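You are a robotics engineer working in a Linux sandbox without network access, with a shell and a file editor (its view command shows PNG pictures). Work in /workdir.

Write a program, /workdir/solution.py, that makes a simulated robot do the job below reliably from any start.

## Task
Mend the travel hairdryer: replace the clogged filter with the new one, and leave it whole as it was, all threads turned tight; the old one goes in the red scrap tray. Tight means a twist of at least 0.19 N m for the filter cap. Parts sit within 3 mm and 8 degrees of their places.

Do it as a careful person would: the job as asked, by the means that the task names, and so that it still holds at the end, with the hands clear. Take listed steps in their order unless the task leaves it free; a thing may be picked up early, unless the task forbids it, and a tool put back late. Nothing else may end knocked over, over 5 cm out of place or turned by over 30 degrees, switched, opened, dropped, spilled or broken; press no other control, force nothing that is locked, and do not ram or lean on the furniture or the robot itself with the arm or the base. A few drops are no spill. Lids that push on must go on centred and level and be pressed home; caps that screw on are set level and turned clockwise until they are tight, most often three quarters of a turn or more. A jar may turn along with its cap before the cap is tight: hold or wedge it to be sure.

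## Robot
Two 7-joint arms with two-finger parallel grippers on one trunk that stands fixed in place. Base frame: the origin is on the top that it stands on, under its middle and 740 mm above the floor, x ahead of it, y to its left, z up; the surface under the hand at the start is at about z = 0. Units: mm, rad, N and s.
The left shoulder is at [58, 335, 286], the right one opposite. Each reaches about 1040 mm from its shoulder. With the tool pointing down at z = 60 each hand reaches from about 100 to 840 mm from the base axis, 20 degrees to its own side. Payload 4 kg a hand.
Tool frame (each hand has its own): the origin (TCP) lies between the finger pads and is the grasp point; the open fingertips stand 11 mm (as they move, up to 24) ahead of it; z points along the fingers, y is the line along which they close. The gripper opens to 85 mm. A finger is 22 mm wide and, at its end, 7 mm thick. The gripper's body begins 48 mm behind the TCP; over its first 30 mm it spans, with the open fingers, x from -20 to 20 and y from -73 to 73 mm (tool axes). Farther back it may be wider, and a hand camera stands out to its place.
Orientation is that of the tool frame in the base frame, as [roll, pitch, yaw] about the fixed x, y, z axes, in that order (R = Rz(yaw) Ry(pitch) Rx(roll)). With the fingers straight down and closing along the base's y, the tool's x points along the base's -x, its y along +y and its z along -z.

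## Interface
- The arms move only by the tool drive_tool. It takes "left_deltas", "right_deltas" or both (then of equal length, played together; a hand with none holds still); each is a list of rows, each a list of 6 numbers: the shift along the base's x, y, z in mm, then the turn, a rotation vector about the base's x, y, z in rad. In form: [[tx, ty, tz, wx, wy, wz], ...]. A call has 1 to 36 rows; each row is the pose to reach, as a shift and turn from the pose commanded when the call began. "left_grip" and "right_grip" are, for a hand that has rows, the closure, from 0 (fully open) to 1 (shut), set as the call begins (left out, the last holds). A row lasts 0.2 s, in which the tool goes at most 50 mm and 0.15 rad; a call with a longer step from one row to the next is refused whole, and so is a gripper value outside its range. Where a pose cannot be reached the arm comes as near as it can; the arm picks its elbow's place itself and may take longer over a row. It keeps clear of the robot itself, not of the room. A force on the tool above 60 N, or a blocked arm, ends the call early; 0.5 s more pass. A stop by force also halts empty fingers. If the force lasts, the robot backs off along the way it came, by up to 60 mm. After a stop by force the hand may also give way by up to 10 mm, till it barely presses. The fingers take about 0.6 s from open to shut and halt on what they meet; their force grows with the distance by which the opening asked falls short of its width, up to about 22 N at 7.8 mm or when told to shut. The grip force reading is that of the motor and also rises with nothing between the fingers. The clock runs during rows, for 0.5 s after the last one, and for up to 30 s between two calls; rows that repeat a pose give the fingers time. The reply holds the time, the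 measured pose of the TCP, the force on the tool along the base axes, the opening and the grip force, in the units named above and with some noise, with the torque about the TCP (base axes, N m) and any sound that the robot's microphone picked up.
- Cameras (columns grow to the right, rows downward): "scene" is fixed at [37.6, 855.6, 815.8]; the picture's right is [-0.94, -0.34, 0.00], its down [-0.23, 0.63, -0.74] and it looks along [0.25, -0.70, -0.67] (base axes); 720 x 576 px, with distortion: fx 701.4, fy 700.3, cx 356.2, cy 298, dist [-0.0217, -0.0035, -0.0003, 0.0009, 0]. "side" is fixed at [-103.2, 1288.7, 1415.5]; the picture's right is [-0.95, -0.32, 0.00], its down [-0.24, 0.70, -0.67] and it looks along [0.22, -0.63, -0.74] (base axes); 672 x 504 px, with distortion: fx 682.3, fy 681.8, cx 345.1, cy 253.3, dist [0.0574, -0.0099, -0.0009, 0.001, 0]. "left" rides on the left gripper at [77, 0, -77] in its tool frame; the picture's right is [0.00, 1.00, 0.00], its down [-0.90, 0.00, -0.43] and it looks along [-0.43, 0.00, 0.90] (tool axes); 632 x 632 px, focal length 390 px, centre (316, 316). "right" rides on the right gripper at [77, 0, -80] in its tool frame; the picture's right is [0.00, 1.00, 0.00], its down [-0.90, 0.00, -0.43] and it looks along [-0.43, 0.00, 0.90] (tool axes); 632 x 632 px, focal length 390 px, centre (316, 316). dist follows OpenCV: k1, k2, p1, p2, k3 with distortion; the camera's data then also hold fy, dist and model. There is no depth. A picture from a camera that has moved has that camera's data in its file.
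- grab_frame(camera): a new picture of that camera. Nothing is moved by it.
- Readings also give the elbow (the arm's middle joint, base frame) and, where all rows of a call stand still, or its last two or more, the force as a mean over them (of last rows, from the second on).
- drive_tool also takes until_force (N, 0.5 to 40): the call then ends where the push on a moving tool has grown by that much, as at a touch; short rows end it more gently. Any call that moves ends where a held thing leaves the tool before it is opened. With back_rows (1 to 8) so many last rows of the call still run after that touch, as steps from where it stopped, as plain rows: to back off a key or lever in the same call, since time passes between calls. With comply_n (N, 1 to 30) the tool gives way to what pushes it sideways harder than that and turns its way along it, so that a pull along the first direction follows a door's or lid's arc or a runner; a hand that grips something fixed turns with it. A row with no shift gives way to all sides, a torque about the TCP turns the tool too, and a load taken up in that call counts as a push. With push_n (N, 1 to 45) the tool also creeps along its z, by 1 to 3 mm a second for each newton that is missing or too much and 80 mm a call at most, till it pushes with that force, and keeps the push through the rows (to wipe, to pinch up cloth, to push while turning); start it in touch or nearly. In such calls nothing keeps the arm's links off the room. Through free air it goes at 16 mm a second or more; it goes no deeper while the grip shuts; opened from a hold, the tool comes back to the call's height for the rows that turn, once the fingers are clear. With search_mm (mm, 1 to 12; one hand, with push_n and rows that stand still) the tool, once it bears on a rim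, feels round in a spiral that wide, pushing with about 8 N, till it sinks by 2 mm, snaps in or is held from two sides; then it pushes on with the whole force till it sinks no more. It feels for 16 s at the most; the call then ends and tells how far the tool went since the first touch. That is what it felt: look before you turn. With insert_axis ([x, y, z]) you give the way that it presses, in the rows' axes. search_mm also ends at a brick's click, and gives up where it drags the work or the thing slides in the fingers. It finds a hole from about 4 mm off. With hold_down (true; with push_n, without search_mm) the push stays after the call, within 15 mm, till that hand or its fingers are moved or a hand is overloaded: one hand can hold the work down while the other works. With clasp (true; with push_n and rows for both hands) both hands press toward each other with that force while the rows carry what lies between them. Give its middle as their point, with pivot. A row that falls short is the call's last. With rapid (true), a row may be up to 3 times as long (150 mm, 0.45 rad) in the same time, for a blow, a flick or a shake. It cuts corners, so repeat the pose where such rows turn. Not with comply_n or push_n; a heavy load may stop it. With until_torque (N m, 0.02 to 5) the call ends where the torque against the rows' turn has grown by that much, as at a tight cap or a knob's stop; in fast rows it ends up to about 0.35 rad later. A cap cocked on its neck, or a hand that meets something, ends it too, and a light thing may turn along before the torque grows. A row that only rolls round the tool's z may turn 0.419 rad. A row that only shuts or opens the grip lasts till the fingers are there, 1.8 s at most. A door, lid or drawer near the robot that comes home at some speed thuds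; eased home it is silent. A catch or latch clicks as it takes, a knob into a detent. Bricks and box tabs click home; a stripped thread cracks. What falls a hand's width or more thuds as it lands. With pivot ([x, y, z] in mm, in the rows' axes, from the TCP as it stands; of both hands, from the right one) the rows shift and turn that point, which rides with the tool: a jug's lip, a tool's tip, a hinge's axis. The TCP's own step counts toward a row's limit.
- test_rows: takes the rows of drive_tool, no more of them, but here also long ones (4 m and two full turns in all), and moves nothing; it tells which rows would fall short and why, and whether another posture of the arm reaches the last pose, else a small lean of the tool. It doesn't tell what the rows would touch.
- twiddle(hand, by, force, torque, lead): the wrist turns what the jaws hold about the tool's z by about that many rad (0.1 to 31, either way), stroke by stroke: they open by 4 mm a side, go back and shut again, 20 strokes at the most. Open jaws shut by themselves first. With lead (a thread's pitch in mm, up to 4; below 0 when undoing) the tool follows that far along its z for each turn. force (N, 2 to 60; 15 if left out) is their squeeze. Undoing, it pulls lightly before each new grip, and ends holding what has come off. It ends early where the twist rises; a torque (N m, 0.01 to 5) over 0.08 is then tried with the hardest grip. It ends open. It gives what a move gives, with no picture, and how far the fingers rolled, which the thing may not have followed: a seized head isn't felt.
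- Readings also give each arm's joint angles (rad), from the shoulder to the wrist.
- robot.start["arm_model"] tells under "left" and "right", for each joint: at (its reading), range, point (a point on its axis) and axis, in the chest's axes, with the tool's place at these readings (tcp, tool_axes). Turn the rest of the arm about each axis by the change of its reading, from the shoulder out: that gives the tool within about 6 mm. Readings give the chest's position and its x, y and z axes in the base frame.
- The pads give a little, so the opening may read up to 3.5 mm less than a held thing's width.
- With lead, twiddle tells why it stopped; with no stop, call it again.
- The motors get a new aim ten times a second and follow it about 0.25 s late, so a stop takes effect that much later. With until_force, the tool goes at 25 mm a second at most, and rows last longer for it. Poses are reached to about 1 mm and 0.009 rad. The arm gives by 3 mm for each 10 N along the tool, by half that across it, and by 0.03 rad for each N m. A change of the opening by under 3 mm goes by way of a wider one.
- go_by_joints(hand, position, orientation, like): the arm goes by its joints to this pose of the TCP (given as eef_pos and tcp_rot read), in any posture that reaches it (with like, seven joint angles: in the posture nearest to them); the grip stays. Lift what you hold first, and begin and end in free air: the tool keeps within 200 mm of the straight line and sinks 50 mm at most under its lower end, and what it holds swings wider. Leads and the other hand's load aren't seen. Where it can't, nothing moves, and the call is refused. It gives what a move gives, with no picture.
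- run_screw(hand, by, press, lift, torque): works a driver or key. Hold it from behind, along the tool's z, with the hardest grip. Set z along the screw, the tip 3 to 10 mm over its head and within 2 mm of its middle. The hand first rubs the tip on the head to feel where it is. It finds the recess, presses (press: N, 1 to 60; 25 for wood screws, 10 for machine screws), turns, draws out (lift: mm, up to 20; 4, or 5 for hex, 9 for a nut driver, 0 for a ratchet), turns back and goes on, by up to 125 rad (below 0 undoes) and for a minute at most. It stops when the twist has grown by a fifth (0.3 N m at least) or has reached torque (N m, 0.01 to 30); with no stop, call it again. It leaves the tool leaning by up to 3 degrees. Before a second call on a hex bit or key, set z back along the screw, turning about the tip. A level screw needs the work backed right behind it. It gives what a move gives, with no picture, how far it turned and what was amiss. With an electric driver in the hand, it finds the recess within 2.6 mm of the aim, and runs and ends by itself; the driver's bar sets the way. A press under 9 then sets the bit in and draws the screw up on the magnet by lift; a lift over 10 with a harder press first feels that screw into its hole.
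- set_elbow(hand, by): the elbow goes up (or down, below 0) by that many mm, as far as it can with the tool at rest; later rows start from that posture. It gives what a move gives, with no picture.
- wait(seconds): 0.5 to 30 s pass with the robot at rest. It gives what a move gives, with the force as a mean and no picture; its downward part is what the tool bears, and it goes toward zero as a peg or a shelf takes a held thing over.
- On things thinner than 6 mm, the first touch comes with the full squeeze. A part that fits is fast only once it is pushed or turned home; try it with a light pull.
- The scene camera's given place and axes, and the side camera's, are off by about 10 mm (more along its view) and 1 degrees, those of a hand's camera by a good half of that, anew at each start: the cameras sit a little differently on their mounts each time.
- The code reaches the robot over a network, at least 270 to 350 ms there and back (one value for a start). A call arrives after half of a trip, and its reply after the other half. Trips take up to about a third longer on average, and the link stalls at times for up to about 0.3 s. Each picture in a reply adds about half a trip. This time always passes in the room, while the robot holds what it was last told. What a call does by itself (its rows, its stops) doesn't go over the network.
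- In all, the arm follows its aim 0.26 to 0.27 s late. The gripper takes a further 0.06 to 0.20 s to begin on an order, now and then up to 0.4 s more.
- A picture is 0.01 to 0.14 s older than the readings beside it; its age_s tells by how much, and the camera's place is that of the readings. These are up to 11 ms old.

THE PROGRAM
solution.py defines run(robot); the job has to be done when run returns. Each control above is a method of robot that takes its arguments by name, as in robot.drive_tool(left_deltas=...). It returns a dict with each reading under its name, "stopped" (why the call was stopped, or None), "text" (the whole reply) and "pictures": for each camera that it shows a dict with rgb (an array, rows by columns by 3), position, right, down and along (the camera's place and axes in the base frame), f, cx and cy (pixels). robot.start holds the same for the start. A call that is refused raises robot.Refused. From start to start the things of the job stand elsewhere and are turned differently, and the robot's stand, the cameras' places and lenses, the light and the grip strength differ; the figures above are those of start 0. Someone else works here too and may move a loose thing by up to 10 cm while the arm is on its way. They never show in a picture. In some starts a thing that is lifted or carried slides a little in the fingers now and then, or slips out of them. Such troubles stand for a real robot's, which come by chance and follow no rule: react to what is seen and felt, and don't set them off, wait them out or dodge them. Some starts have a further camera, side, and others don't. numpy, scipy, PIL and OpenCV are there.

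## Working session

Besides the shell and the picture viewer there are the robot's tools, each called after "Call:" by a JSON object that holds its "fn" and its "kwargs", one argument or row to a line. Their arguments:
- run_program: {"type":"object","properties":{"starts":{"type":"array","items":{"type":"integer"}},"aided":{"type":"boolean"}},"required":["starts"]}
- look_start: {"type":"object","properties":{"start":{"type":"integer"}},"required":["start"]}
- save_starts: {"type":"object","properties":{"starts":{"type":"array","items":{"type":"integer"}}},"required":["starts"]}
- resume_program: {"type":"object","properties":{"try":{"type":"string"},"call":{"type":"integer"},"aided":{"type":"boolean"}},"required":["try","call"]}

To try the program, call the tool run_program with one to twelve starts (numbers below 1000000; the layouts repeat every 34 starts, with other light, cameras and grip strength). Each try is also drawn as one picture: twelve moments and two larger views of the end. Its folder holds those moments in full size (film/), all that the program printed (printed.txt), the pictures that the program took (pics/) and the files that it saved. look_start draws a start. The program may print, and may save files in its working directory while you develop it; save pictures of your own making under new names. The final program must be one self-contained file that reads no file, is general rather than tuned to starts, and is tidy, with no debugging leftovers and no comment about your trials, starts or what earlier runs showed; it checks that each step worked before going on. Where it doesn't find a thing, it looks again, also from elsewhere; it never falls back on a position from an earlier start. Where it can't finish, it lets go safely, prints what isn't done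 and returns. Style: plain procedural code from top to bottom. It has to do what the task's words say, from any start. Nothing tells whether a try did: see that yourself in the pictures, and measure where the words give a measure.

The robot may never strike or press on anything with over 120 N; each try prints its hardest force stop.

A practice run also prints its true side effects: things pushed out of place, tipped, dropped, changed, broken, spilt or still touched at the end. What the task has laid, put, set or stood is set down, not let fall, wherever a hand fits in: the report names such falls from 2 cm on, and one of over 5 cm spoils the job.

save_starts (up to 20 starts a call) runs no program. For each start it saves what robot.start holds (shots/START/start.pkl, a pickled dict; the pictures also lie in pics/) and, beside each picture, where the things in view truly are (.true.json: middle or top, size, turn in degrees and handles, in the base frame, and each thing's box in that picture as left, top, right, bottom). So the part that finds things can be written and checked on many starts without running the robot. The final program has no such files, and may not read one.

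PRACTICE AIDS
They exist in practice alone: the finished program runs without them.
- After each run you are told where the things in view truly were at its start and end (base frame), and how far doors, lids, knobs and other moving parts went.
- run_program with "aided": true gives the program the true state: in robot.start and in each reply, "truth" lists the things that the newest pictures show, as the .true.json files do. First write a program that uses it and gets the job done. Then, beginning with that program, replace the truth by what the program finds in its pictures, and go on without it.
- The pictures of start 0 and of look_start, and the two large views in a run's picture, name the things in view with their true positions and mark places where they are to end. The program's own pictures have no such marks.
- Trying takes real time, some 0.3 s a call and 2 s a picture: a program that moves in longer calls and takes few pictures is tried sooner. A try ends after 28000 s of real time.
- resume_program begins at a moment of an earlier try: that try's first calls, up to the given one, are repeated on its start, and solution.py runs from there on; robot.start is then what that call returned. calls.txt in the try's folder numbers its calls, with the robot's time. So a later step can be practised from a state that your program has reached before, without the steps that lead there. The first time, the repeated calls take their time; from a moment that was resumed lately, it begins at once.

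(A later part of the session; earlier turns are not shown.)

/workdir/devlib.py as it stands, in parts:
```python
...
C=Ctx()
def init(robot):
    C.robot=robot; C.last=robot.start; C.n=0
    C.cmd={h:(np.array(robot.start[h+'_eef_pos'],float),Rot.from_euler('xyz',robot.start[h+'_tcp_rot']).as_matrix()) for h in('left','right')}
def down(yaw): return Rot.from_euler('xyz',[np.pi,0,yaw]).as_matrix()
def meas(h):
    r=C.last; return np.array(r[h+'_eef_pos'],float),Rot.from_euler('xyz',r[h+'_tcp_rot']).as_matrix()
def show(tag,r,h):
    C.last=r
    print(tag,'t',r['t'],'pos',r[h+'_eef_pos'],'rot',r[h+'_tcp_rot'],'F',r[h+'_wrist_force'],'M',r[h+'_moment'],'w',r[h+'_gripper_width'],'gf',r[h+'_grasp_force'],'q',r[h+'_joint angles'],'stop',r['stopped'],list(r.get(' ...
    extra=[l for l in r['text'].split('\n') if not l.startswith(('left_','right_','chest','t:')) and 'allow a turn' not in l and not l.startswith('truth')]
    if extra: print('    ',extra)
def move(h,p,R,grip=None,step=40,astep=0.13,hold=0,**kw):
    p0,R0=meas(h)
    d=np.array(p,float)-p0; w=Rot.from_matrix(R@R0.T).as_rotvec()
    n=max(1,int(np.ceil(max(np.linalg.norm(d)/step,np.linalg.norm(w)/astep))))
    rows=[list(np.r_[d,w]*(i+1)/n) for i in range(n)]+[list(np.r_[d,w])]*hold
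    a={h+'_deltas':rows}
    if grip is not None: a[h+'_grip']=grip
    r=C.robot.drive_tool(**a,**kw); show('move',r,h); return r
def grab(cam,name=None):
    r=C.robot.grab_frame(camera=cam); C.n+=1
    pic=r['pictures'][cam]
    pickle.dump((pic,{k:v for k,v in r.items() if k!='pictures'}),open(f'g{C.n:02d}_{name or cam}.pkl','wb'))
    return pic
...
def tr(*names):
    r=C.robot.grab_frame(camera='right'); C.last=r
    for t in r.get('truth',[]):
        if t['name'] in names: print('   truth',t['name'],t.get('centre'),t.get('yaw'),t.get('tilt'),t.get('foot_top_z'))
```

```bash
cd /workdir; cut -c1-260 runs/005_start0/printed.txt; tail -3 runs/005_start0/calls.txt
```

```text
offset 0
move t 127.5 pos [205.0, 303.2, 186.4] rot [-3.136, 0.0, 0.0] F [-0.3, -0.5, 1.2] M [-0.01, -0.02, -0.02] w 38.3 gf 21.5 q [1.375, 0.925, 0.096, 0.784, -0.079, 1.429, -1.306] stop None []
move t 128.6 pos [206.3, 303.1, 178.4] rot [-3.14, 0.002, 0.0] F [0.6, 0.5, -0.8] M [0.01, 0.01, -0.02] w 38.3 gf 21.9 q [1.374, 0.934, 0.096, 0.789, -0.079, 1.421, -1.306] stop None []
move t 129.6 pos [204.3, 303.3, 181.7] rot [3.135, -0.003, 0.002] F [0.5, -1.0, -0.1] M [-0.02, 0.02, -0.02] w 38.3 gf 22.1 q [1.381, 0.941, 0.099, 0.766, -0.077, 1.445, -1.311] stop None []
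move t 130.7 pos [205.2, 303.4, 182.5] rot [-3.14, 0.0, 0.0] F [0.0, 0.3, 0.3] M [0.0, 0.0, 0.0] w 38.3 gf 21.6 q [1.375, 0.932, 0.096, 0.78, -0.079, 1.429, -1.307] stop None []
move t 135.1 pos [205.2, 303.7, 169.2] rot [-3.141, 0.002, 0.0] F [-1.7, -1.5, 1.5] M [0.0, 0.03, -0.02] w 38.3 gf 21.6 q [1.375, 0.941, 0.096, 0.806, -0.079, 1.396, -1.306] stop stopped in row 18 (right hand): the force on the tool changed by as much as was a
     ["stopped in row 18 (right hand): the force on the tool changed by as much as was asked; the commanded pose now lies on the row's line, as far along as the tool got"]
   truth clogged filter [205.0, 304.0, 149.0] 1.0 1 [138.0, 161.0]
   truth travel dryer [269.0, 304.0, 77.0] 0.0 0 [9.0, 144.0]
wait t 137.4 pos [205.1, 303.8, 169.2] rot [-3.14, 0.0, 0.0] F [-0.1, -0.5, 1.4] M [0.01, 0.0, 0.01] w 38.3 gf 21.6 q [1.377, 0.941, 0.096, 0.806, -0.079, 1.396, -1.306] stop None []
[0.05, -0.16, 0.63]
move t 139.2 pos [205.6, 302.7, 181.7] rot [-3.14, 0.0, 0.0] F [-0.3, -0.7, -1.3] M [0.01, 0.02, 0.02] w 38.3 gf 21.1 q [1.375, 0.93, 0.096, 0.785, -0.079, 1.426, -1.306] stop None []
offset 1.5
move t 140.3 pos [206.9, 303.2, 181.2] rot [-3.141, 0.0, 0.0] F [-0.3, -0.4, -0.5] M [0.02, -0.01, 0.01] w 38.3 gf 22.3 q [1.374, 0.934, 0.096, 0.782, -0.079, 1.428, -1.304] stop None []
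move t 141.3 pos [206.8, 303.0, 183.0] rot [-3.14, 0.0, 0.0] F [-0.3, -0.9, -0.1] M [0.0, 0.0, -0.01] w 38.3 gf 22.1 q [1.374, 0.932, 0.096, 0.78, -0.079, 1.431, -1.306] stop None []
move t 142.4 pos [206.6, 302.9, 181.9] rot [-3.141, 0.0, 0.0] F [0.0, -0.6, 0.0] M [0.01, 0.02, 0.0] w 38.3 gf 21.8 q [1.374, 0.934, 0.096, 0.78, -0.079, 1.429, -1.304] stop None []
move t 143.4 pos [206.3, 304.0, 181.7] rot [3.135, -0.002, 0.0] F [0.4, -0.3, -0.1] M [-0.04, 0.03, 0.01] w 38.3 gf 21.3 q [1.377, 0.944, 0.098, 0.757, -0.075, 1.449, -1.309] stop None []
move t 146.6 pos [207.3, 304.7, 175.2] rot [3.14, 0.0, 0.0] F [0.3, 0.6, 0.5] M [0.02, -0.01, -0.01] w 38.3 gf 22.0 q [1.374, 0.944, 0.096, 0.778, -0.079, 1.422, -1.306] stop stopped in row 12 (right hand): the force on the tool changed by as much as was asked
     ["stopped in row 12 (right hand): the force on the tool changed by as much as was asked; the commanded pose now lies on the row's line, as far along as the tool got"]
   truth clogged filter [207.0, 305.0, 155.0] 1.0 1 [144.0, 167.0]
   truth travel dryer [269.0, 304.0, 77.0] 0.0 0 [9.0, 144.0]
wait t 148.9 pos [207.3, 304.7, 175.2] rot [3.14, 0.0, 0.0] F [-0.9, -0.3, 0.1] M [-0.01, 0.02, -0.02] w 38.3 gf 21.9 q [1.374, 0.944, 0.096, 0.778, -0.079, 1.422, -1.306] stop None []
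[0.22, -0.16, 0.19]
move t 150.3 pos [206.6, 303.2, 182.4] rot [-3.141, 0.0, 0.0] F [-0.2, 0.5, 0.4] M [-0.01, 0.01, 0.02] w 38.3 gf 21.9 q [1.374, 0.935, 0.096, 0.775, -0.077, 1.435, -1.306] stop None []
offset 3
move t 151.4 pos [208.2, 302.8, 181.3] rot [3.14, 0.0, 0.0] F [0.4, 0.5, -0.7] M [0.0, 0.04, -0.01] w 38.3 gf 21.7 q [1.372, 0.937, 0.096, 0.775, -0.077, 1.435, -1.304] stop None []
move t 152.5 pos [208.1, 302.9, 182.9] rot [3.14, 0.0, 0.0] F [-0.5, -0.5, 0.5] M [0.0, 0.01, -0.02] w 38.3 gf 22.3 q [1.372, 0.935, 0.096, 0.771, -0.077, 1.438, -1.304] stop None []
move t 153.5 pos [207.8, 303.5, 181.4] rot [3.14, 0.0, 0.0] F [-0.1, -0.8, -0.5] M [-0.02, -0.01, -0.02] w 38.3 gf 22.1 q [1.372, 0.939, 0.096, 0.771, -0.077, 1.436, -1.304] stop None []
move t 154.5 pos [209.0, 303.7, 182.1] rot [-3.135, 0.004, 0.0] F [0.4, 0.6, -0.5] M [-0.02, 0.03, -0.02] w 38.3 gf 21.6 q [1.367, 0.932, 0.093, 0.784, -0.08, 1.424, -1.3] stop None []
move t 157.8 pos [208.8, 303.8, 174.9] rot [-3.136, 0.0, 0.002] F [0.6, -0.6, -0.3] M [0.0, 0.01, -0.01] w 38.3 gf 22.1 q [1.372, 0.937, 0.094, 0.796, -0.077, 1.407, -1.302] stop stopped in row 12 (right hand): the force on the tool changed by as much as was a
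     ["stopped in row 12 (right hand): the force on the tool changed by as much as was asked; the commanded pose now lies on the row's line, as far along as the tool got"]
   truth clogged filter [209.0, 304.0, 155.0] 1.0 0 [144.0, 166.0]
   truth travel dryer [269.0, 304.0, 77.0] 0.0 0 [9.0, 144.0]
wait t 160.2 pos [208.8, 303.9, 174.9] rot [-3.136, -0.002, 0.002] F [0.7, -1.0, 0.7] M [0.0, 0.02, -0.02] w 38.3 gf 22.2 q [1.372, 0.937, 0.094, 0.796, -0.077, 1.408, -1.302] stop None []
[0.24, -0.31, 0.56]
move t 161.6 pos [208.1, 303.3, 182.1] rot [3.136, 0.003, 0.002] F [1.0, 1.0, -0.3] M [-0.01, 0.01, -0.03] w 38.3 gf 22.1 q [1.368, 0.942, 0.094, 0.761, -0.079, 1.449, -1.302] stop None []
move t 162.7 pos [204.5, 303.3, 181.8] rot [3.138, -0.005, -0.007] F [0.5, 0.8, 0.6] M [-0.01, 0.0, 0.02] w 38.3 gf 21.7 q [1.381, 0.935, 0.099, 0.777, -0.075, 1.435, -1.318] stop None []
move t 163.7 pos [206.2, 303.0, 182.5] rot [-3.14, 0.007, 0.0] F [0.0, 0.4, -0.1] M [0.03, -0.01, 0.03] w 38.3 gf 21.7 q [1.368, 0.932, 0.091, 0.78, -0.082, 1.431, -1.302] stop None []
move t 164.8 pos [204.5, 303.6, 181.8] rot [-3.136, -0.002, 0.002] F [0.2, 0.0, -0.8] M [-0.03, 0.05, 0.01] w 38.3 gf 21.6 q [1.377, 0.929, 0.094, 0.791, -0.077, 1.421, -1.307] stop None []
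move t 169.1 pos [204.7, 304.2, 169.3] rot [3.138, -0.003, 0.001] F [-0.5, -0.7, 0.2] M [-0.02, 0.03, -0.01] w 38.3 gf 21.9 q [1.379, 0.946, 0.096, 0.796, -0.073, 1.405, -1.309] stop stopped in row 18 (right hand): the force on the tool changed by as much as w
     ["stopped in row 18 (right hand): the force on the tool changed by as much as was asked; the commanded pose now lies on the row's line, as far along as the tool got"]
move t 170.8 pos [205.0, 303.0, 169.0] rot [-3.14, 0.007, 0.002] F [0.6, -0.2, 0.5] M [0.05, 0.01, 0.0] w 54.8 gf 0.1 q [1.372, 0.939, 0.091, 0.81, -0.082, 1.395, -1.302] stop None []
move t 171.8 pos [205.3, 302.2, 199.3] rot [3.138, -0.003, 0.002] F [0.0, 0.0, -0.4] M [-0.04, 0.0, -0.02] w 54.8 gf 0.1 q [1.377, 0.925, 0.096, 0.742, -0.073, 1.48, -1.311] stop None []
   truth clogged filter [205.0, 304.0, 149.0] 1.0 0 [138.0, 160.0]
   truth travel dryer [269.0, 303.0, 77.0] 0.0 0 [9.0, 144.0]
Traceback (most recent call last):
  File "solution.py", line 20, in run
    move(h,[280,200,240],down(0.5),grip=0)
    ~~~~^^^^^^^^^^^^^^^^^^^^^^^^^^^^^^^^^^
  File "/workdir/devlib.py", line 17, in move
    p0,R0=meas(h)
          ~~~~^^^
  File "/workdir/devlib.py", line 10, in meas
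    r=C.last; return np.array(r[h+'_eef_pos'],float),Rot.from_euler('xyz',r[h+'_tcp_rot']).as_matrix()
                              ~^^^^^^^^^^^^^^
KeyError: 'right_eef_pos'
72 170.8 s drive_tool
73 171.8 s drive_tool
74 172.1 s grab_frame
```

```bash
cd /workdir; python3 - <<'E'
s=open('devlib.py').read()
a=s.index('def move(');b=s.index('def grab(')
s=s[:a]+'''def sync(h): C.cmd[h]=meas(h)
def move(h,p,R,grip=None,step=40,astep=0.13,hold=0,**kw):
    p0,R0=C.cmd[h]; p=np.array(p,float)
    d=p-p0; w=Rot.from_matrix(R@R0.T).as_rotvec()
    n=max(1,int(np.ceil(max(np.linalg.norm(d)/step,np.linalg.norm(w)/astep))))
    rows=[list(np.r_[d,w]*(i+1)/n) for i in range(n)]+[list(np.r_[d,w])]*hold
    a={h+'_deltas':rows}
    if grip is not None: a[h+'_grip']=grip
    r=C.robot.drive_tool(**a,**kw); show('move',r,h)
    pm,Rm=meas(h)
    if r['stopped'] and 'until_force' in kw:
        k=np.dot(pm-p0,d)/np.dot(d,d); C.cmd[h]=(p0+k*d,Rot.from_rotvec(w*k).as_matrix()@R0)
    elif r['stopped'] or 'push_n' in kw: sync(h)
    else: C.cmd[h]=(p,R)
    print('        err',np.round(pm-C.cmd[h][0],1),np.round(Rot.from_matrix(Rm@C.cmd[h][1].T).as_rotvec(),3))
    return r
'''+s[b:]
s=s.replace("grab_frame(camera='right'); C.last=r","grab_frame(camera='right')")
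open('devlib.py','w').write(s)
E
cat > solution.py <<'E'
import sys; sys.path.insert(0,'/workdir')
from devlib import *
def run(robot):
    init(robot)
    h='right'
    R=down(0)
    move(h,[205,303,220],R)
    for i in range(3): move(h,[205,303,220],R)
    for i in range(3): move(h,[205,303,220],R,hold=4)
    for i in range(6): move(h,[205+0.4*i,303,220],R,hold=1)
    for i in range(6): move(h,[207,303+0.4*i,220],R,hold=1)
    for i in range(5): move(h,[207,305,216-4*i],R,step=1)
    move(h,[280,200,240],down(0.5),grip=0)
    move(h,[330,111,80],down(0.8))
    move(h,[330,111,23.5],down(0.8))
    move(h,[330,111,23.5],down(0.8))
    move(h,[330,111,23.5],down(0.8),grip=1,hold=4)
    move(h,[330,111,200],down(0.8))
    move(h,[205,303,205],down(1.3))
    move(h,[205,303,190],down(1.3))
    move(h,[205,303,190],down(1.3))
    tr('clogged filter','travel dryer','filter cap')
    move(h,[205,303,155],down(1.3),step=1.0,until_force=4)
    tr('clogged filter','travel dryer','filter cap')
    r=robot.twiddle(hand='right',by=14,force=20,lead=3,torque=0.25); show('tw',r,'right')
    tr('clogged filter','travel dryer','filter cap')
E
```

```text
(no output)
```

Call:
{"fn": "resume_program", "kwargs": {
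  "try": "005_start0",
  "call": 73,
  "aided": true
}}

```text
start 0: the program ran to its end; ended at 284 s after 38 calls; force stops 0; side effects: none; picture: runs/006_start0/film.png
truly, at the start (base frame, mm): new filter middle [302.0, 376.0, 11.0], turned -34.0 degrees; filter cap middle [203.0, 303.0, 151.0], turned 0.0 degrees; clogged filter middle [203.0, 303.0, 149.0], turned 0.0 degrees; scrap tray top [225.0, 138.0, 4.0], turned -98.0 degrees; long pin row middle [265.0, -17.0, 14.0], turned -94.0 degrees; dryer leaflet middle [566.0, 179.0, 133.0], turned -95.0 degrees; long pin row middle [265.0, -62.0, 14.0], turned -90.0 degrees; short pin row middle [265.0, -107.0, 14.0], turned -86.0 degrees; red scrap tray middle [225.0, 138.0, 13.0], turned -98.0 degrees; travel dryer middle [268.0, 303.0, 77.0], turned 0.0 degrees; long pin row middle [182.0, -37.0, 14.0], turned -94.0 degrees; long pin row middle [265.0, -152.0, 14.0], turned -94.0 degrees; short pin row middle [265.0, -197.0, 14.0], turned -90.0 degrees; brush body middle [182.0, -197.0, 7.0], turned -90.0 degrees; hairbrush leaflet middle [581.0, -267.0, 133.0], turned -90.0 degrees; long pin row middle [265.0, -242.0, 14.0], turned -86.0 degrees
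truly, at the end (base frame, mm): new filter middle [302.0, 376.0, 11.0], turned -34.0 degrees; filter cap middle [203.0, 302.0, 151.0], turned -142.0 degrees; clogged filter middle [204.0, 302.0, 149.0], turned 1.0 degrees; scrap tray top [225.0, 138.0, 4.0], turned -98.0 degrees; travel dryer middle [269.0, 304.0, 77.0], turned 1.0 degrees; red scrap tray middle [225.0, 138.0, 13.0], turned -98.0 degrees; dryer leaflet middle [566.0, 179.0, 133.0], turned -95.0 degrees
r [-0.2 -0.9  0.9] [-0.003 -0.003 -0.004]
move t 213.8 pos [330.0, 111.9, 201.7] rot [3.138, 0.0, 0.796] F [0.2, 0.0, -1.5] M [-0.02, -0.01, -0.01] w 56.6 gf 21.5 q [0.955, 0.585, -0.112, 1.403, 0.07, 1.157, -0.279] stop None []
        err [0.  0.9 1.7] [-0.003 -0.003 -0.004]
move t 215.8 pos [203.3, 303.7, 204.5] rot [3.138, -0.002, 1.297] F [-0.7, -0.2, -0.9] M [0.02, -0.02, -0.02] w 56.6 gf 21.8 q [1.283, 0.937, -0.209, 0.717, 0.171, 1.497, -0.124] stop None []
        err [-1.7  0.7 -0.5] [ 0.001 -0.004 -0.003]
move t 216.9 pos [203.5, 303.9, 190.2] rot [3.14, -0.003, 1.295] F [0.2, -0.5, -0.2] M [0.01, 0.02, -0.01] w 56.6 gf 22.1 q [1.278, 0.941, -0.209, 0.757, 0.171, 1.452, -0.127] stop None []
        err [-1.5  0.9  0.2] [ 0.002 -0.002 -0.005]
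move t 218.0 pos [203.3, 303.8, 189.9] rot [3.14, -0.003, 1.295] F [0.0, 0.3, -0.4] M [0.0, 0.01, 0.02] w 56.6 gf 21.4 q [1.278, 0.941, -0.209, 0.759, 0.171, 1.452, -0.127] stop None []
        err [-1.7  0.8 -0.1] [ 0.002 -0.002 -0.005]
   truth filter cap [204.0, 304.0, 181.0] -165.0 1 [165.0, 197.0]
   truth clogged filter [205.0, 303.0, 149.0] 1.0 0 [138.0, 160.0]
   truth travel dryer [269.0, 303.0, 77.0] 0.0 0 [9.0, 144.0]
move t 224.9 pos [204.9, 304.0, 168.2] rot [3.14, -0.002, 1.295] F [-0.2, 0.8, 0.6] M [-0.03, 0.03, -0.02] w 56.6 gf 21.3 q [1.274, 0.955, -0.208, 0.801, 0.173, 1.398, -0.129] stop stopped in row 27 (right hand): the force on the tool changed by as much as was asked; the commanded pose now lies on the row's line, as far along as the tool got []
     ["stopped in row 27 (right hand): the force on the tool changed by as much as was asked; the commanded pose now lies on the row's line, as far along as the tool got"]
        err [-0.1  1.   0. ] [ 0.001 -0.002 -0.005]
   truth filter cap [205.0, 305.0, 160.0] -165.0 1 [144.0, 176.0]
   truth clogged filter [205.0, 303.0, 149.0] 1.0 0 [138.0, 160.0]
   truth travel dryer [269.0, 303.0, 77.0] 0.0 0 [9.0, 144.0]
tw t 283.4 pos [203.2, 303.9, 165.3] rot [-3.134, 0.005, -0.412] F [-0.7, -0.5, -0.5] M [0.0, -0.02, 0.0] w 71.0 gf 0.1 q [1.386, 0.935, 0.117, 0.827, -0.099, 1.374, -1.71] stop the twist at the wrist rose to the torque asked for []
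     ['fingers rolled: 11.554', 'strokes: 6', 'stopped: the twist at the wrist rose to the torque asked for']
   truth filter cap [203.0, 302.0, 151.0] -142.0 0 [135.0, 167.0]
   truth clogged filter [204.0, 302.0, 149.0] 1.0 0 [138.0, 160.0]
   truth travel dryer [269.0, 304.0, 77.0] 1.0 0 [9.0, 144.0]
```

```bash
cd /workdir; cut -c1-220 runs/006_start0/printed.txt; tail -7 runs/006_start0/calls.txt
```

```text
move t 171.8 pos [206.3, 302.5, 220.4] rot [-3.141, -0.002, 0.0] F [0.0, -0.1, -1.0] M [0.0, 0.03, 0.04] w 55.3 gf 0.0 q [1.372, 0.92, 0.096, 0.686, -0.075, 1.539, -1.311] stop None []
        err [ 1.3 -0.5  0.4] [ 0.001 -0.002  0.   ]
move t 172.8 pos [206.1, 302.5, 220.4] rot [3.14, -0.002, 0.0] F [0.8, 0.0, -0.3] M [0.01, 0.01, 0.03] w 55.3 gf 0.1 q [1.372, 0.92, 0.096, 0.684, -0.075, 1.539, -1.311] stop None []
        err [ 1.1 -0.5  0.4] [-0.002 -0.002 -0.   ]
move t 173.9 pos [206.1, 302.5, 220.4] rot [3.14, -0.002, 0.0] F [0.4, 0.2, -0.2] M [0.01, -0.04, 0.0] w 55.3 gf 0.0 q [1.372, 0.92, 0.096, 0.686, -0.075, 1.539, -1.311] stop None []
        err [ 1.1 -0.5  0.4] [-0.002 -0.002 -0.   ]
move t 174.9 pos [206.1, 302.5, 220.4] rot [3.14, -0.002, 0.0] F [0.0, 0.8, 0.2] M [-0.02, 0.01, -0.04] w 55.3 gf 0.0 q [1.372, 0.92, 0.096, 0.686, -0.075, 1.539, -1.311] stop None []
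        err [ 1.1 -0.5  0.4] [-0.002 -0.002 -0.   ]
move t 176.8 pos [206.1, 302.5, 220.4] rot [3.14, -0.002, 0.0] F [0.1, -0.3, 0.1] M [0.02, 0.02, -0.01] w 55.3 gf 0.1 q [1.372, 0.92, 0.096, 0.686, -0.075, 1.539, -1.311] stop None []
        err [ 1.1 -0.5  0.4] [-0.002 -0.002 -0.   ]
move t 178.6 pos [206.1, 302.5, 220.4] rot [3.14, -0.002, 0.0] F [-0.3, -0.4, 0.6] M [0.03, 0.0, 0.0] w 55.3 gf 0.1 q [1.372, 0.92, 0.096, 0.686, -0.075, 1.539, -1.311] stop None []
        err [ 1.1 -0.5  0.4] [-0.002 -0.002 -0.   ]
move t 180.5 pos [206.1, 302.5, 220.4] rot [3.14, -0.002, 0.0] F [-0.4, -0.1, -0.2] M [0.02, 0.01, 0.0] w 55.3 gf 0.0 q [1.372, 0.92, 0.096, 0.686, -0.075, 1.539, -1.311] stop None []
        err [ 1.1 -0.5  0.4] [-0.002 -0.002 -0.   ]
move t 181.7 pos [206.1, 302.5, 220.4] rot [3.14, -0.002, 0.0] F [0.1, -0.3, -0.7] M [0.02, -0.05, 0.03] w 55.3 gf 0.1 q [1.372, 0.92, 0.096, 0.686, -0.075, 1.539, -1.311] stop None []
        err [ 1.1 -0.5  0.4] [-0.002 -0.002 -0.   ]
move t 183.0 pos [206.1, 302.5, 220.4] rot [3.14, -0.002, 0.0] F [-0.4, 0.4, 0.3] M [-0.01, -0.01, -0.02] w 55.3 gf 0.1 q [1.372, 0.92, 0.096, 0.686, -0.075, 1.539, -1.311] stop None []
        err [ 0.7 -0.5  0.4] [-0.002 -0.002 -0.   ]
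move t 184.2 pos [206.1, 303.0, 220.7] rot [3.14, -0.002, 0.0] F [0.0, -0.8, -0.2] M [0.03, 0.01, 0.0] w 55.3 gf 0.0 q [1.372, 0.922, 0.096, 0.681, -0.075, 1.543, -1.312] stop None []
        err [0.3 0.  0.7] [-0.002 -0.002 -0.   ]
move t 185.5 pos [207.1, 303.2, 220.2] rot [3.14, -0.002, 0.0] F [-1.2, -0.7, -0.6] M [0.0, 0.0, -0.02] w 55.3 gf 0.0 q [1.37, 0.923, 0.096, 0.675, -0.075, 1.545, -1.311] stop None []
        err [0.9 0.2 0.2] [-0.002 -0.002 -0.   ]
move t 186.8 pos [207.0, 303.2, 220.3] rot [3.14, -0.002, 0.0] F [0.5, -0.6, 0.3] M [-0.01, 0.02, -0.01] w 55.3 gf 0.0 q [1.37, 0.923, 0.096, 0.675, -0.075, 1.545, -1.311] stop None []
        err [0.4 0.2 0.3] [-0.002 -0.002 -0.   ]
move t 188.0 pos [207.0, 303.2, 220.2] rot [3.14, -0.002, 0.0] F [-0.4, 0.0, 0.3] M [-0.01, -0.02, -0.02] w 55.3 gf 0.0 q [1.37, 0.923, 0.096, 0.675, -0.075, 1.545, -1.311] stop None []
        err [0.  0.2 0.2] [-0.002 -0.002 -0.   ]
move t 189.3 pos [207.1, 303.2, 220.2] rot [3.14, -0.002, 0.0] F [-0.2, -0.2, 0.4] M [-0.01, 0.0, 0.03] w 55.3 gf 0.0 q [1.37, 0.923, 0.096, 0.675, -0.075, 1.545, -1.311] stop None []
        err [0.1 0.2 0.2] [-0.002 -0.002 -0.   ]
move t 190.5 pos [206.8, 304.2, 220.4] rot [3.14, -0.002, 0.0] F [0.2, -0.1, -1.0] M [-0.01, 0.0, 0.03] w 55.3 gf 0.0 q [1.372, 0.927, 0.096, 0.67, -0.075, 1.548, -1.312] stop None []
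        err [-0.2  0.8  0.4] [-0.002 -0.002 -0.   ]
move t 191.8 pos [207.7, 304.8, 220.7] rot [3.14, -0.002, 0.0] F [0.5, 0.4, -0.2] M [0.01, 0.02, 0.01] w 55.3 gf 0.1 q [1.37, 0.929, 0.096, 0.665, -0.075, 1.55, -1.311] stop None []
        err [0.7 1.  0.7] [-0.002 -0.002 -0.   ]
move t 193.0 pos [207.2, 305.5, 221.2] rot [3.14, -0.002, 0.0] F [0.7, -0.2, -0.2] M [-0.01, 0.01, 0.01] w 55.3 gf 0.2 q [1.37, 0.932, 0.096, 0.656, -0.075, 1.557, -1.311] stop None []
        err [0.2 1.3 1.2] [-0.002 -0.002 -0.   ]
move t 194.2 pos [207.2, 305.5, 221.5] rot [3.14, -0.002, 0.0] F [-0.5, 0.6, 0.1] M [0.01, -0.02, 0.03] w 55.3 gf 0.0 q [1.37, 0.932, 0.096, 0.656, -0.075, 1.557, -1.311] stop None []
        err [0.2 0.9 1.5] [-0.002 -0.002 -0.   ]
move t 195.5 pos [206.9, 306.3, 221.0] rot [3.14, -0.002, 0.0] F [-0.1, 0.4, -0.1] M [-0.03, -0.01, -0.02] w 55.3 gf 0.0 q [1.372, 0.935, 0.096, 0.649, -0.075, 1.56, -1.312] stop None []
        err [-0.1  1.3  1. ] [-0.002 -0.002 -0.   ]
move t 197.1 pos [207.0, 306.5, 217.0] rot [3.14, -0.002, 0.0] F [-0.2, -0.2, 0.6] M [-0.03, 0.0, 0.01] w 55.3 gf 0.1 q [1.372, 0.935, 0.096, 0.661, -0.075, 1.546, -1.312] stop None []
        err [0.  1.5 1. ] [-0.002 -0.002 -0.   ]
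move t 198.8 pos [207.3, 306.5, 212.7] rot [3.14, -0.002, 0.0] F [0.3, -0.1, 0.4] M [-0.01, -0.02, 0.01] w 55.3 gf 0.0 q [1.372, 0.937, 0.096, 0.674, -0.075, 1.534, -1.311] stop None []
        err [0.3 1.5 0.7] [-0.002 -0.002 -0.   ]
move t 200.4 pos [207.0, 306.2, 208.1] rot [3.14, -0.002, 0.0] F [-0.3, 0.7, 1.9] M [0.02, 0.03, 0.02] w 55.3 gf 0.0 q [1.372, 0.937, 0.096, 0.688, -0.075, 1.52, -1.311] stop None []
        err [0.  1.2 0.1] [-0.002 -0.002 -0.   ]
move t 202.1 pos [206.3, 306.3, 204.7] rot [3.14, -0.002, 0.0] F [0.7, -0.1, -0.2] M [0.03, -0.02, -0.02] w 55.3 gf 0.1 q [1.374, 0.937, 0.096, 0.7, -0.075, 1.508, -1.312] stop None []
        err [-0.7  1.3  0.7] [-0.002 -0.002 -0.   ]
move t 203.7 pos [206.5, 305.7, 200.4] rot [3.14, -0.002, 0.0] F [1.0, 0.9, -0.5] M [0.0, 0.01, -0.03] w 55.3 gf 0.1 q [1.374, 0.937, 0.094, 0.714, -0.075, 1.494, -1.311] stop None []
        err [-0.5  0.7  0.4] [-0.002 -0.002 -0.   ]
move t 205.4 pos [282.0, 199.8, 242.3] rot [-3.14, -0.004, 0.499] F [0.3, -0.9, 1.3] M [0.05, 0.03, 0.03] w 85.1 gf 0.0 q [1.164, 0.682, -0.017, 1.084, 0.012, 1.372, -0.681] stop None []
        err [ 2.  -0.2  2.3] [ 0.003 -0.003 -0.001]
move t 207.3 pos [331.2, 110.0, 80.2] rot [3.14, 0.0, 0.798] F [0.2, -0.5, 0.3] M [0.02, -0.01, 0.03] w 85.1 gf 0.1 q [0.96, 0.738, -0.093, 1.56, 0.086, 0.846, -0.288] stop None []
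        err [ 1.2 -1.   0.2] [-0.001 -0.001 -0.002]
move t 208.5 pos [330.1, 110.5, 24.6] rot [3.138, 0.0, 0.798] F [-0.3, 0.7, 0.1] M [-0.01, 0.02, 0.01] w 85.1 gf 0.0 q [0.97, 0.831, -0.082, 1.593, 0.096, 0.721, -0.3] stop None []
        err [ 0.1 -0.5  1.1] [-0.003 -0.003 -0.002]
move t 209.6 pos [329.8, 110.0, 24.3] rot [3.138, 0.0, 0.796] F [-0.7, 0.7, -0.4] M [-0.02, -0.03, -0.02] w 85.1 gf 0.0 q [0.97, 0.831, -0.082, 1.595, 0.096, 0.719, -0.302] stop None []
        err [-0.2 -1.   0.8] [-0.003 -0.003 -0.004]
move t 211.8 pos [329.8, 110.1, 24.4] rot [3.138, 0.0, 0.796] F [0.0, -0.2, 0.5] M [-0.01, -0.02, -0.01] w 56.6 gf 21.9 q [0.97, 0.831, -0.08, 1.595, 0.096, 0.719, -0.302] stop None []
        err [-0.2 -0.9  0.9] [-0.003 -0.003 -0.004]
move t 213.8 pos [330.0, 111.9, 201.7] rot [3.138, 0.0, 0.796] F [0.2, 0.0, -1.5] M [-0.02, -0.01, -0.01] w 56.6 gf 21.5 q [0.955, 0.585, -0.112, 1.403, 0.07, 1.157, -0.279] stop None []
        err [0.  0.9 1.7] [-0.003 -0.003 -0.004]
move t 215.8 pos [203.3, 303.7, 204.5] rot [3.138, -0.002, 1.297] F [-0.7, -0.2, -0.9] M [0.02, -0.02, -0.02] w 56.6 gf 21.8 q [1.283, 0.937, -0.209, 0.717, 0.171, 1.497, -0.124] stop None []
        err [-1.7  0.7 -0.5] [ 0.001 -0.004 -0.003]
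move t 216.9 pos [203.5, 303.9, 190.2] rot [3.14, -0.003, 1.295] F [0.2, -0.5, -0.2] M [0.01, 0.02, -0.01] w 56.6 gf 22.1 q [1.278, 0.941, -0.209, 0.757, 0.171, 1.452, -0.127] stop None []
        err [-1.5  0.9  0.2] [ 0.002 -0.002 -0.005]
move t 218.0 pos [203.3, 303.8, 189.9] rot [3.14, -0.003, 1.295] F [0.0, 0.3, -0.4] M [0.0, 0.01, 0.02] w 56.6 gf 21.4 q [1.278, 0.941, -0.209, 0.759, 0.171, 1.452, -0.127] stop None []
        err [-1.7  0.8 -0.1] [ 0.002 -0.002 -0.005]
   truth filter cap [204.0, 304.0, 181.0] -165.0 1 [165.0, 197.0]
   truth clogged filter [205.0, 303.0, 149.0] 1.0 0 [138.0, 160.0]
   truth travel dryer [269.0, 303.0, 77.0] 0.0 0 [9.0, 144.0]
move t 224.9 pos [204.9, 304.0, 168.2] rot [3.14, -0.002, 1.295] F [-0.2, 0.8, 0.6] M [-0.03, 0.03, -0.02] w 56.6 gf 21.3 q [1.274, 0.955, -0.208, 0.801, 0.173, 1.398, -0.129] stop stopped in row 27 (right hand): the for
     ["stopped in row 27 (right hand): the force on the tool changed by as much as was asked; the commanded pose now lies on the row's line, as far along as the tool got"]
        err [-0.1  1.   0. ] [ 0.001 -0.002 -0.005]
   truth filter cap [205.0, 305.0, 160.0] -165.0 1 [144.0, 176.0]
   truth clogged filter [205.0, 303.0, 149.0] 1.0 0 [138.0, 160.0]
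   truth travel dryer [269.0, 303.0, 77.0] 0.0 0 [9.0, 144.0]
tw t 283.4 pos [203.2, 303.9, 165.3] rot [-3.134, 0.005, -0.412] F [-0.7, -0.5, -0.5] M [0.0, -0.02, 0.0] w 71.0 gf 0.1 q [1.386, 0.935, 0.117, 0.827, -0.099, 1.374, -1.71] stop the twist at the wrist rose to the torque 
     ['fingers rolled: 11.554', 'strokes: 6', 'stopped: the twist at the wrist rose to the torque asked for']
   truth filter cap [203.0, 302.0, 151.0] -142.0 0 [135.0, 167.0]
   truth clogged filter [204.0, 302.0, 149.0] 1.0 0 [138.0, 160.0]
   truth travel dryer [269.0, 304.0, 77.0] 1.0 0 [9.0, 144.0]
105 216.9 s drive_tool
106 218.0 s drive_tool
107 218.4 s grab_frame
108 224.9 s drive_tool
109 225.2 s grab_frame
110 283.4 s twiddle
111 283.7 s grab_frame
```

```bash
cd /workdir; cat > solution.py <<'E'
import sys; sys.path.insert(0,'/workdir')
from devlib import *
def run(robot):
    init(robot)
    h='right'
    for rows in ([[0,0,50,0,0,0],[0,0,300,0,0,0]],[[0,0,50,0,0,0]],[[0,0,50,0,0,0],[-130,0,50,0,0,0]],[[0,0,0,0,0,3.0]]):
        r=robot.test_rows(right_deltas=rows); print(r)
    p,R=meas(h)
    move(h,p,R,grip=1,hold=4)
    for tq in (0.2,0.3,0.4,0.5,0.6,0.8):
        p,R=C.cmd[h]
        r=move(h,p,Rot.from_rotvec([0,0,-0.4]).as_matrix()@R,astep=0.012,until_torque=tq)
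        r=robot.wait(seconds=0.5); show('wait',r,h)
        tr('filter cap','travel dryer')
E
```

```text
(no output)
```

Call:
{"fn": "resume_program", "kwargs": {
  "try": "006_start0",
  "call": 111,
  "aided": true
}}

```text
start 0: the program ran to its end; ended at 314 s after 23 calls; force stops 0; side effects: inlet cap is still touched; picture: runs/007_start0/film.png
truly, at the start (base frame, mm): new filter middle [302.0, 376.0, 11.0], turned -34.0 degrees; filter cap middle [203.0, 303.0, 151.0], turned 0.0 degrees; clogged filter middle [203.0, 303.0, 149.0], turned 0.0 degrees; scrap tray top [225.0, 138.0, 4.0], turned -98.0 degrees; long pin row middle [265.0, -17.0, 14.0], turned -94.0 degrees; dryer leaflet middle [566.0, 179.0, 133.0], turned -95.0 degrees; long pin row middle [265.0, -62.0, 14.0], turned -90.0 degrees; short pin row middle [265.0, -107.0, 14.0], turned -86.0 degrees; red scrap tray middle [225.0, 138.0, 13.0], turned -98.0 degrees; travel dryer middle [268.0, 303.0, 77.0], turned 0.0 degrees; long pin row middle [182.0, -37.0, 14.0], turned -94.0 degrees; long pin row middle [265.0, -152.0, 14.0], turned -94.0 degrees; short pin row middle [265.0, -197.0, 14.0], turned -90.0 degrees; brush body middle [182.0, -197.0, 7.0], turned -90.0 degrees; hairbrush leaflet middle [581.0, -267.0, 133.0], turned -90.0 degrees; long pin row middle [265.0, -242.0, 14.0], turned -86.0 degrees
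truly, at the end (base frame, mm): new filter middle [302.0, 376.0, 11.0], turned -34.0 degrees; filter cap middle [204.0, 305.0, 151.0], turned -143.0 degrees; clogged filter middle [204.0, 305.0, 149.0], turned -2.0 degrees; travel dryer middle [268.0, 302.0, 77.0], turned -2.0 degrees; red scrap tray middle [225.0, 138.0, 13.0], turned -98.0 degrees; dryer leaflet middle [566.0, 179.0, 133.0], turned -95.0 degrees
2.1 q [1.391, 0.944, 0.126, 0.81, -0.106, 1.391, -1.735] stop None []
   truth filter cap [203.0, 304.0, 151.0] -143.0 0 [135.0, 167.0]
   truth travel dryer [268.0, 302.0, 77.0] -2.0 0 [9.0, 144.0]
move t 297.9 pos [202.0, 305.0, 166.2] rot [3.141, 0.002, -0.443] F [-0.9, -0.6, 0.5] M [0.01, -0.01, 0.05] w 56.7 gf 22.1 q [1.393, 0.946, 0.127, 0.808, -0.106, 1.395, -1.742] stop stopped in row 4 (right hand): the torque grew by the amount asked; the commanded pose is now the measured one []
     ['stopped in row 4 (right hand): the torque grew by the amount asked; the commanded pose is now the measured one']
        err [0. 0. 0.] [0. 0. 0.]
wait t 299.2 pos [201.9, 305.2, 166.0] rot [3.141, 0.002, -0.443] F [-1.3, -0.4, 0.1] M [0.01, 0.01, 0.02] w 56.7 gf 22.0 q [1.393, 0.946, 0.127, 0.806, -0.106, 1.395, -1.742] stop None []
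   truth filter cap [203.0, 304.0, 151.0] -143.0 0 [135.0, 167.0]
   truth travel dryer [268.0, 302.0, 77.0] -2.0 0 [9.0, 145.0]
move t 307.1 pos [202.3, 305.5, 166.3] rot [3.14, 0.003, -0.73] F [-0.7, 0.9, -0.5] M [0.03, -0.06, 0.07] w 55.9 gf 20.9 q [1.41, 0.948, 0.182, 0.805, -0.154, 1.4, -2.005] stop stopped in row 27 (right hand): the torque grew by the amount asked; the commanded pose is now the measured one []
     ['stopped in row 27 (right hand): the torque grew by the amount asked; the commanded pose is now the measured one']
        err [0. 0. 0.] [0. 0. 0.]
wait t 308.4 pos [202.4, 305.5, 166.3] rot [3.14, 0.005, -0.731] F [-1.0, -0.1, -0.2] M [-0.01, -0.03, 0.02] w 55.9 gf 21.0 q [1.408, 0.948, 0.182, 0.805, -0.155, 1.4, -2.007] stop None []
   truth filter cap [204.0, 304.0, 151.0] -143.0 1 [135.0, 167.0]
   truth travel dryer [268.0, 302.0, 77.0] -2.0 1 [9.0, 145.0]
move t 311.8 pos [202.1, 305.8, 166.3] rot [3.138, 0.005, -0.763] F [-0.3, 0.4, -0.1] M [0.01, -0.02, 0.07] w 55.9 gf 21.2 q [1.412, 0.949, 0.187, 0.801, -0.161, 1.401, -2.037] stop stopped in row 7 (right hand): the torque grew by the amount asked; the commanded pose is now the measured one []
     ['stopped in row 7 (right hand): the torque grew by the amount asked; the commanded pose is now the measured one']
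        err [0. 0. 0.] [0. 0. 0.]
wait t 313.2 pos [202.0, 306.0, 166.3] rot [3.138, 0.003, -0.763] F [0.2, -0.9, -0.5] M [-0.02, 0.0, 0.04] w 55.9 gf 20.9 q [1.412, 0.951, 0.187, 0.798, -0.161, 1.405, -2.037] stop None []
   truth filter cap [204.0, 305.0, 151.0] -143.0 1 [135.0, 167.0]
   truth travel dryer [268.0, 302.0, 77.0] -2.0 1 [9.0, 145.0]
```

```bash
cd /workdir; cut -c1-700 runs/007_start0/printed.txt
```

```text
{'stopped': None, 'text': 'right hand would fall short: row 2 (row 2: joint 4, 6 at its end (1 is at the shoulder); short by 141.0 mm and 0.0 rad; no clear posture reaches the last pose from here; it does with the tool turned by [0.489, -0.192, 0.0] rad about the base axes)', 'right hand would fall short': 'row 2 (row 2: joint 4, 6 at its end (1 is at the shoulder); short by 141.0 mm and 0.0 rad; no clear posture reaches the last pose from here; it does with the tool turned by [0.489, -0.192, 0.0] rad about the base axes)', 'truth': [{'name': 'new filter', 'centre': [302.0, 376.0, 11.0], 'size': [38.0, 38.0, 22.0], 'yaw': -34.0, 'tilt': 0, 'foot_top_z': [0.0, 22.0]}, {'name': 'filter cap', '
{'stopped': None, 'text': 'every row is in reach', 'every row is in reach': '', 'truth': [{'name': 'new filter', 'centre': [302.0, 376.0, 11.0], 'size': [38.0, 38.0, 22.0], 'yaw': -34.0, 'tilt': 0, 'foot_top_z': [0.0, 22.0]}, {'name': 'filter cap', 'centre': [204.0, 303.0, 151.0], 'size': [57.0, 57.0, 31.0], 'yaw': -141.0, 'tilt': 0, 'foot_top_z': [135.0, 167.0]}, {'name': 'clogged filter', 'centre': [205.0, 303.0, 149.0], 'size': [38.0, 38.0, 22.0], 'yaw': 1.0, 'tilt': 0, 'foot_top_z': [138.0, 160.0]}, {'name': 'scrap tray', 'top': [225.0, 138.0, 4.0], 'size': [104.0, 79.0], 'yaw': -98.0}, {'name': 'travel dryer', 'centre': [269.0, 304.0, 77.0], 'size': [193.0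, 62.0, 134.0], 'yaw': 1.0, 'ti
{'stopped': None, 'text': 'right hand would fall short: row 2 (row 2: the arm would meet the other arm; short by 107.0 mm and 0.0 rad; no clear posture reaches the last pose from here)', 'right hand would fall short': 'row 2 (row 2: the arm would meet the other arm; short by 107.0 mm and 0.0 rad; no clear posture reaches the last pose from here)', 'truth': [{'name': 'new filter', 'centre': [302.0, 376.0, 11.0], 'size': [38.0, 38.0, 22.0], 'yaw': -34.0, 'tilt': 0, 'foot_top_z': [0.0, 22.0]}, {'name': 'filter cap', 'centre': [204.0, 303.0, 151.0], 'size': [57.0, 57.0, 31.0], 'yaw': -141.0, 'tilt': 0, 'foot_top_z': [135.0, 167.0]}, {'name': 'clogged filter', 'centre': [205.0, 303.0, 149.0], 'si
{'stopped': None, 'text': 'right hand would fall short: row 1 (row 1: the arm would meet the other arm; short by 0.0 mm and 0.262 rad; no clear posture reaches the last pose from here; it does with the tool turned by [0.14, 0.227, 0.0] rad about the base axes)', 'right hand would fall short': 'row 1 (row 1: the arm would meet the other arm; short by 0.0 mm and 0.262 rad; no clear posture reaches the last pose from here; it does with the tool turned by [0.14, 0.227, 0.0] rad about the base axes)', 'truth': [{'name': 'new filter', 'centre': [302.0, 376.0, 11.0], 'size': [38.0, 38.0, 22.0], 'yaw': -34.0, 'tilt': 0, 'foot_top_z': [0.0, 22.0]}, {'name': 'filter cap', 'centre': [204.0, 303.0, 151.
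move t 286.3 pos [202.8, 304.2, 166.0] rot [3.141, 0.0, -0.396] F [0.0, -0.5, 0.0] M [0.01, -0.02, -0.02] w 56.7 gf 21.7 q [1.389, 0.942, 0.119, 0.813, -0.098, 1.391, -1.698] stop None []
        err [-0.3 -0.2  0.1] [0. 0. 0.]
move t 288.1 pos [202.4, 304.5, 166.2] rot [-3.14, 0.001, -0.429] F [0.1, -0.6, 0.2] M [0.02, -0.02, 0.05] w 56.7 gf 22.1 q [1.391, 0.942, 0.124, 0.813, -0.105, 1.388, -1.728] stop stopped in row 6 (right hand): the torque grew by the amount asked; the commanded pose is now the measured one []
     ['stopped in row 6 (right hand): the torque grew by the amount asked; the commanded pose is now the measured one']
        err [0. 0. 0.] [0. 0. 0.]
wait t 289.4 pos [202.4, 304.5, 166.2] rot [-3.14, 0.001, -0.429] F [-0.8, -0.6, 0.6] M [0.03, -0.03, 0.05] w 56.7 gf 22.0 q [1.391, 0.942, 0.124, 0.813, -0.105, 1.389, -1.728] stop None []
   truth filter cap [204.0, 304.0, 151.0] -143.0 0 [135.0, 167.0]
   truth travel dryer [269.0, 302.0, 77.0] -2.0 0 [9.0, 144.0]
move t 291.3 pos [202.2, 304.7, 166.2] rot [-3.14, 0.004, -0.433] F [-0.4, 0.3, 0.5] M [0.01, -0.01, 0.02] w 56.7 gf 21.7 q [1.391, 0.942, 0.126, 0.812, -0.105, 1.389, -1.731] stop stopped in row 3 (right hand): the torque grew by the amount asked; the commanded pose is now the measured one []
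     ['stopped in row 3 (right hand): the torque grew by the amount asked; the commanded pose is now the measured one']
        err [0. 0. 0.] [0. 0. 0.]
wait t 292.6 pos [202.3, 304.7, 166.2] rot [-3.14, 0.004, -0.433] F [-1.6, 0.6, 0.0] M [0.03, -0.02, 0.02] w 56.7 gf 22.0 q [1.391, 0.942, 0.126, 0.812, -0.105, 1.389, -1.731] stop None []
   truth filter cap [203.0, 304.0, 151.0] -143.0 0 [135.0, 167.0]
   truth travel dryer [268.0, 302.0, 77.0] -2.0 0 [9.0, 144.0]
move t 294.5 pos [202.2, 304.8, 166.2] rot [-3.142, 0.002, -0.436] F [-1.1, -0.6, -0.1] M [0.02, 0.03, 0.02] w 56.7 gf 22.1 q [1.391, 0.944, 0.126, 0.812, -0.105, 1.391, -1.735] stop stopped in row 3 (right hand): the torque grew by the amount asked; the commanded pose is now the measured one []
     ['stopped in row 3 (right hand): the torque grew by the amount asked; the commanded pose is now the measured one']
        err [0. 0. 0.] [0. 0. 0.]
wait t 295.9 pos [202.2, 304.8, 166.2] rot [-3.142, 0.002, -0.436] F [-0.8, -0.7, -0.4] M [-0.02, -0.06, 0.01] w 56.7 gf 22.1 q [1.391, 0.944, 0.126, 0.81, -0.106, 1.391, -1.735] stop None []
   truth filter cap [203.0, 304.0, 151.0] -143.0 0 [135.0, 167.0]
   truth travel dryer [268.0, 302.0, 77.0] -2.0 0 [9.0, 144.0]
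move t 297.9 pos [202.0, 305.0, 166.2] rot [3.141, 0.002, -0.443] F [-0.9, -0.6, 0.5] M [0.01, -0.01, 0.05] w 56.7 gf 22.1 q [1.393, 0.946, 0.127, 0.808, -0.106, 1.395, -1.742] stop stopped in row 4 (right hand): the torque grew by the amount asked; the commanded pose is now the measured one []
     ['stopped in row 4 (right hand): the torque grew by the amount asked; the commanded pose is now the measured one']
        err [0. 0. 0.] [0. 0. 0.]
wait t 299.2 pos [201.9, 305.2, 166.0] rot [3.141, 0.002, -0.443] F [-1.3, -0.4, 0.1] M [0.01, 0.01, 0.02] w 56.7 gf 22.0 q [1.393, 0.946, 0.127, 0.806, -0.106, 1.395, -1.742] stop None []
   truth filter cap [203.0, 304.0, 151.0] -143.0 0 [135.0, 167.0]
   truth travel dryer [268.0, 302.0, 77.0] -2.0 0 [9.0, 145.0]
move t 307.1 pos [202.3, 305.5, 166.3] rot [3.14, 0.003, -0.73] F [-0.7, 0.9, -0.5] M [0.03, -0.06, 0.07] w 55.9 gf 20.9 q [1.41, 0.948, 0.182, 0.805, -0.154, 1.4, -2.005] stop stopped in row 27 (right hand): the torque grew by the amount asked; the commanded pose is now the measured one []
     ['stopped in row 27 (right hand): the torque grew by the amount asked; the commanded pose is now the measured one']
        err [0. 0. 0.] [0. 0. 0.]
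wait t 308.4 pos [202.4, 305.5, 166.3] rot [3.14, 0.005, -0.731] F [-1.0, -0.1, -0.2] M [-0.01, -0.03, 0.02] w 55.9 gf 21.0 q [1.408, 0.948, 0.182, 0.805, -0.155, 1.4, -2.007] stop None []
   truth filter cap [204.0, 304.0, 151.0] -143.0 1 [135.0, 167.0]
   truth travel dryer [268.0, 302.0, 77.0] -2.0 1 [9.0, 145.0]
move t 311.8 pos [202.1, 305.8, 166.3] rot [3.138, 0.005, -0.763] F [-0.3, 0.4, -0.1] M [0.01, -0.02, 0.07] w 55.9 gf 21.2 q [1.412, 0.949, 0.187, 0.801, -0.161, 1.401, -2.037] stop stopped in row 7 (right hand): the torque grew by the amount asked; the commanded pose is now the measured one []
     ['stopped in row 7 (right hand): the torque grew by the amount asked; the commanded pose is now the measured one']
        err [0. 0. 0.] [0. 0. 0.]
wait t 313.2 pos [202.0, 306.0, 166.3] rot [3.138, 0.003, -0.763] F [0.2, -0.9, -0.5] M [-0.02, 0.0, 0.04] w 55.9 gf 20.9 q [1.412, 0.951, 0.187, 0.798, -0.161, 1.405, -2.037] stop None []
   truth filter cap [204.0, 305.0, 151.0] -143.0 1 [135.0, 167.0]
   truth travel dryer [268.0, 302.0, 77.0] -2.0 1 [9.0, 145.0]
```

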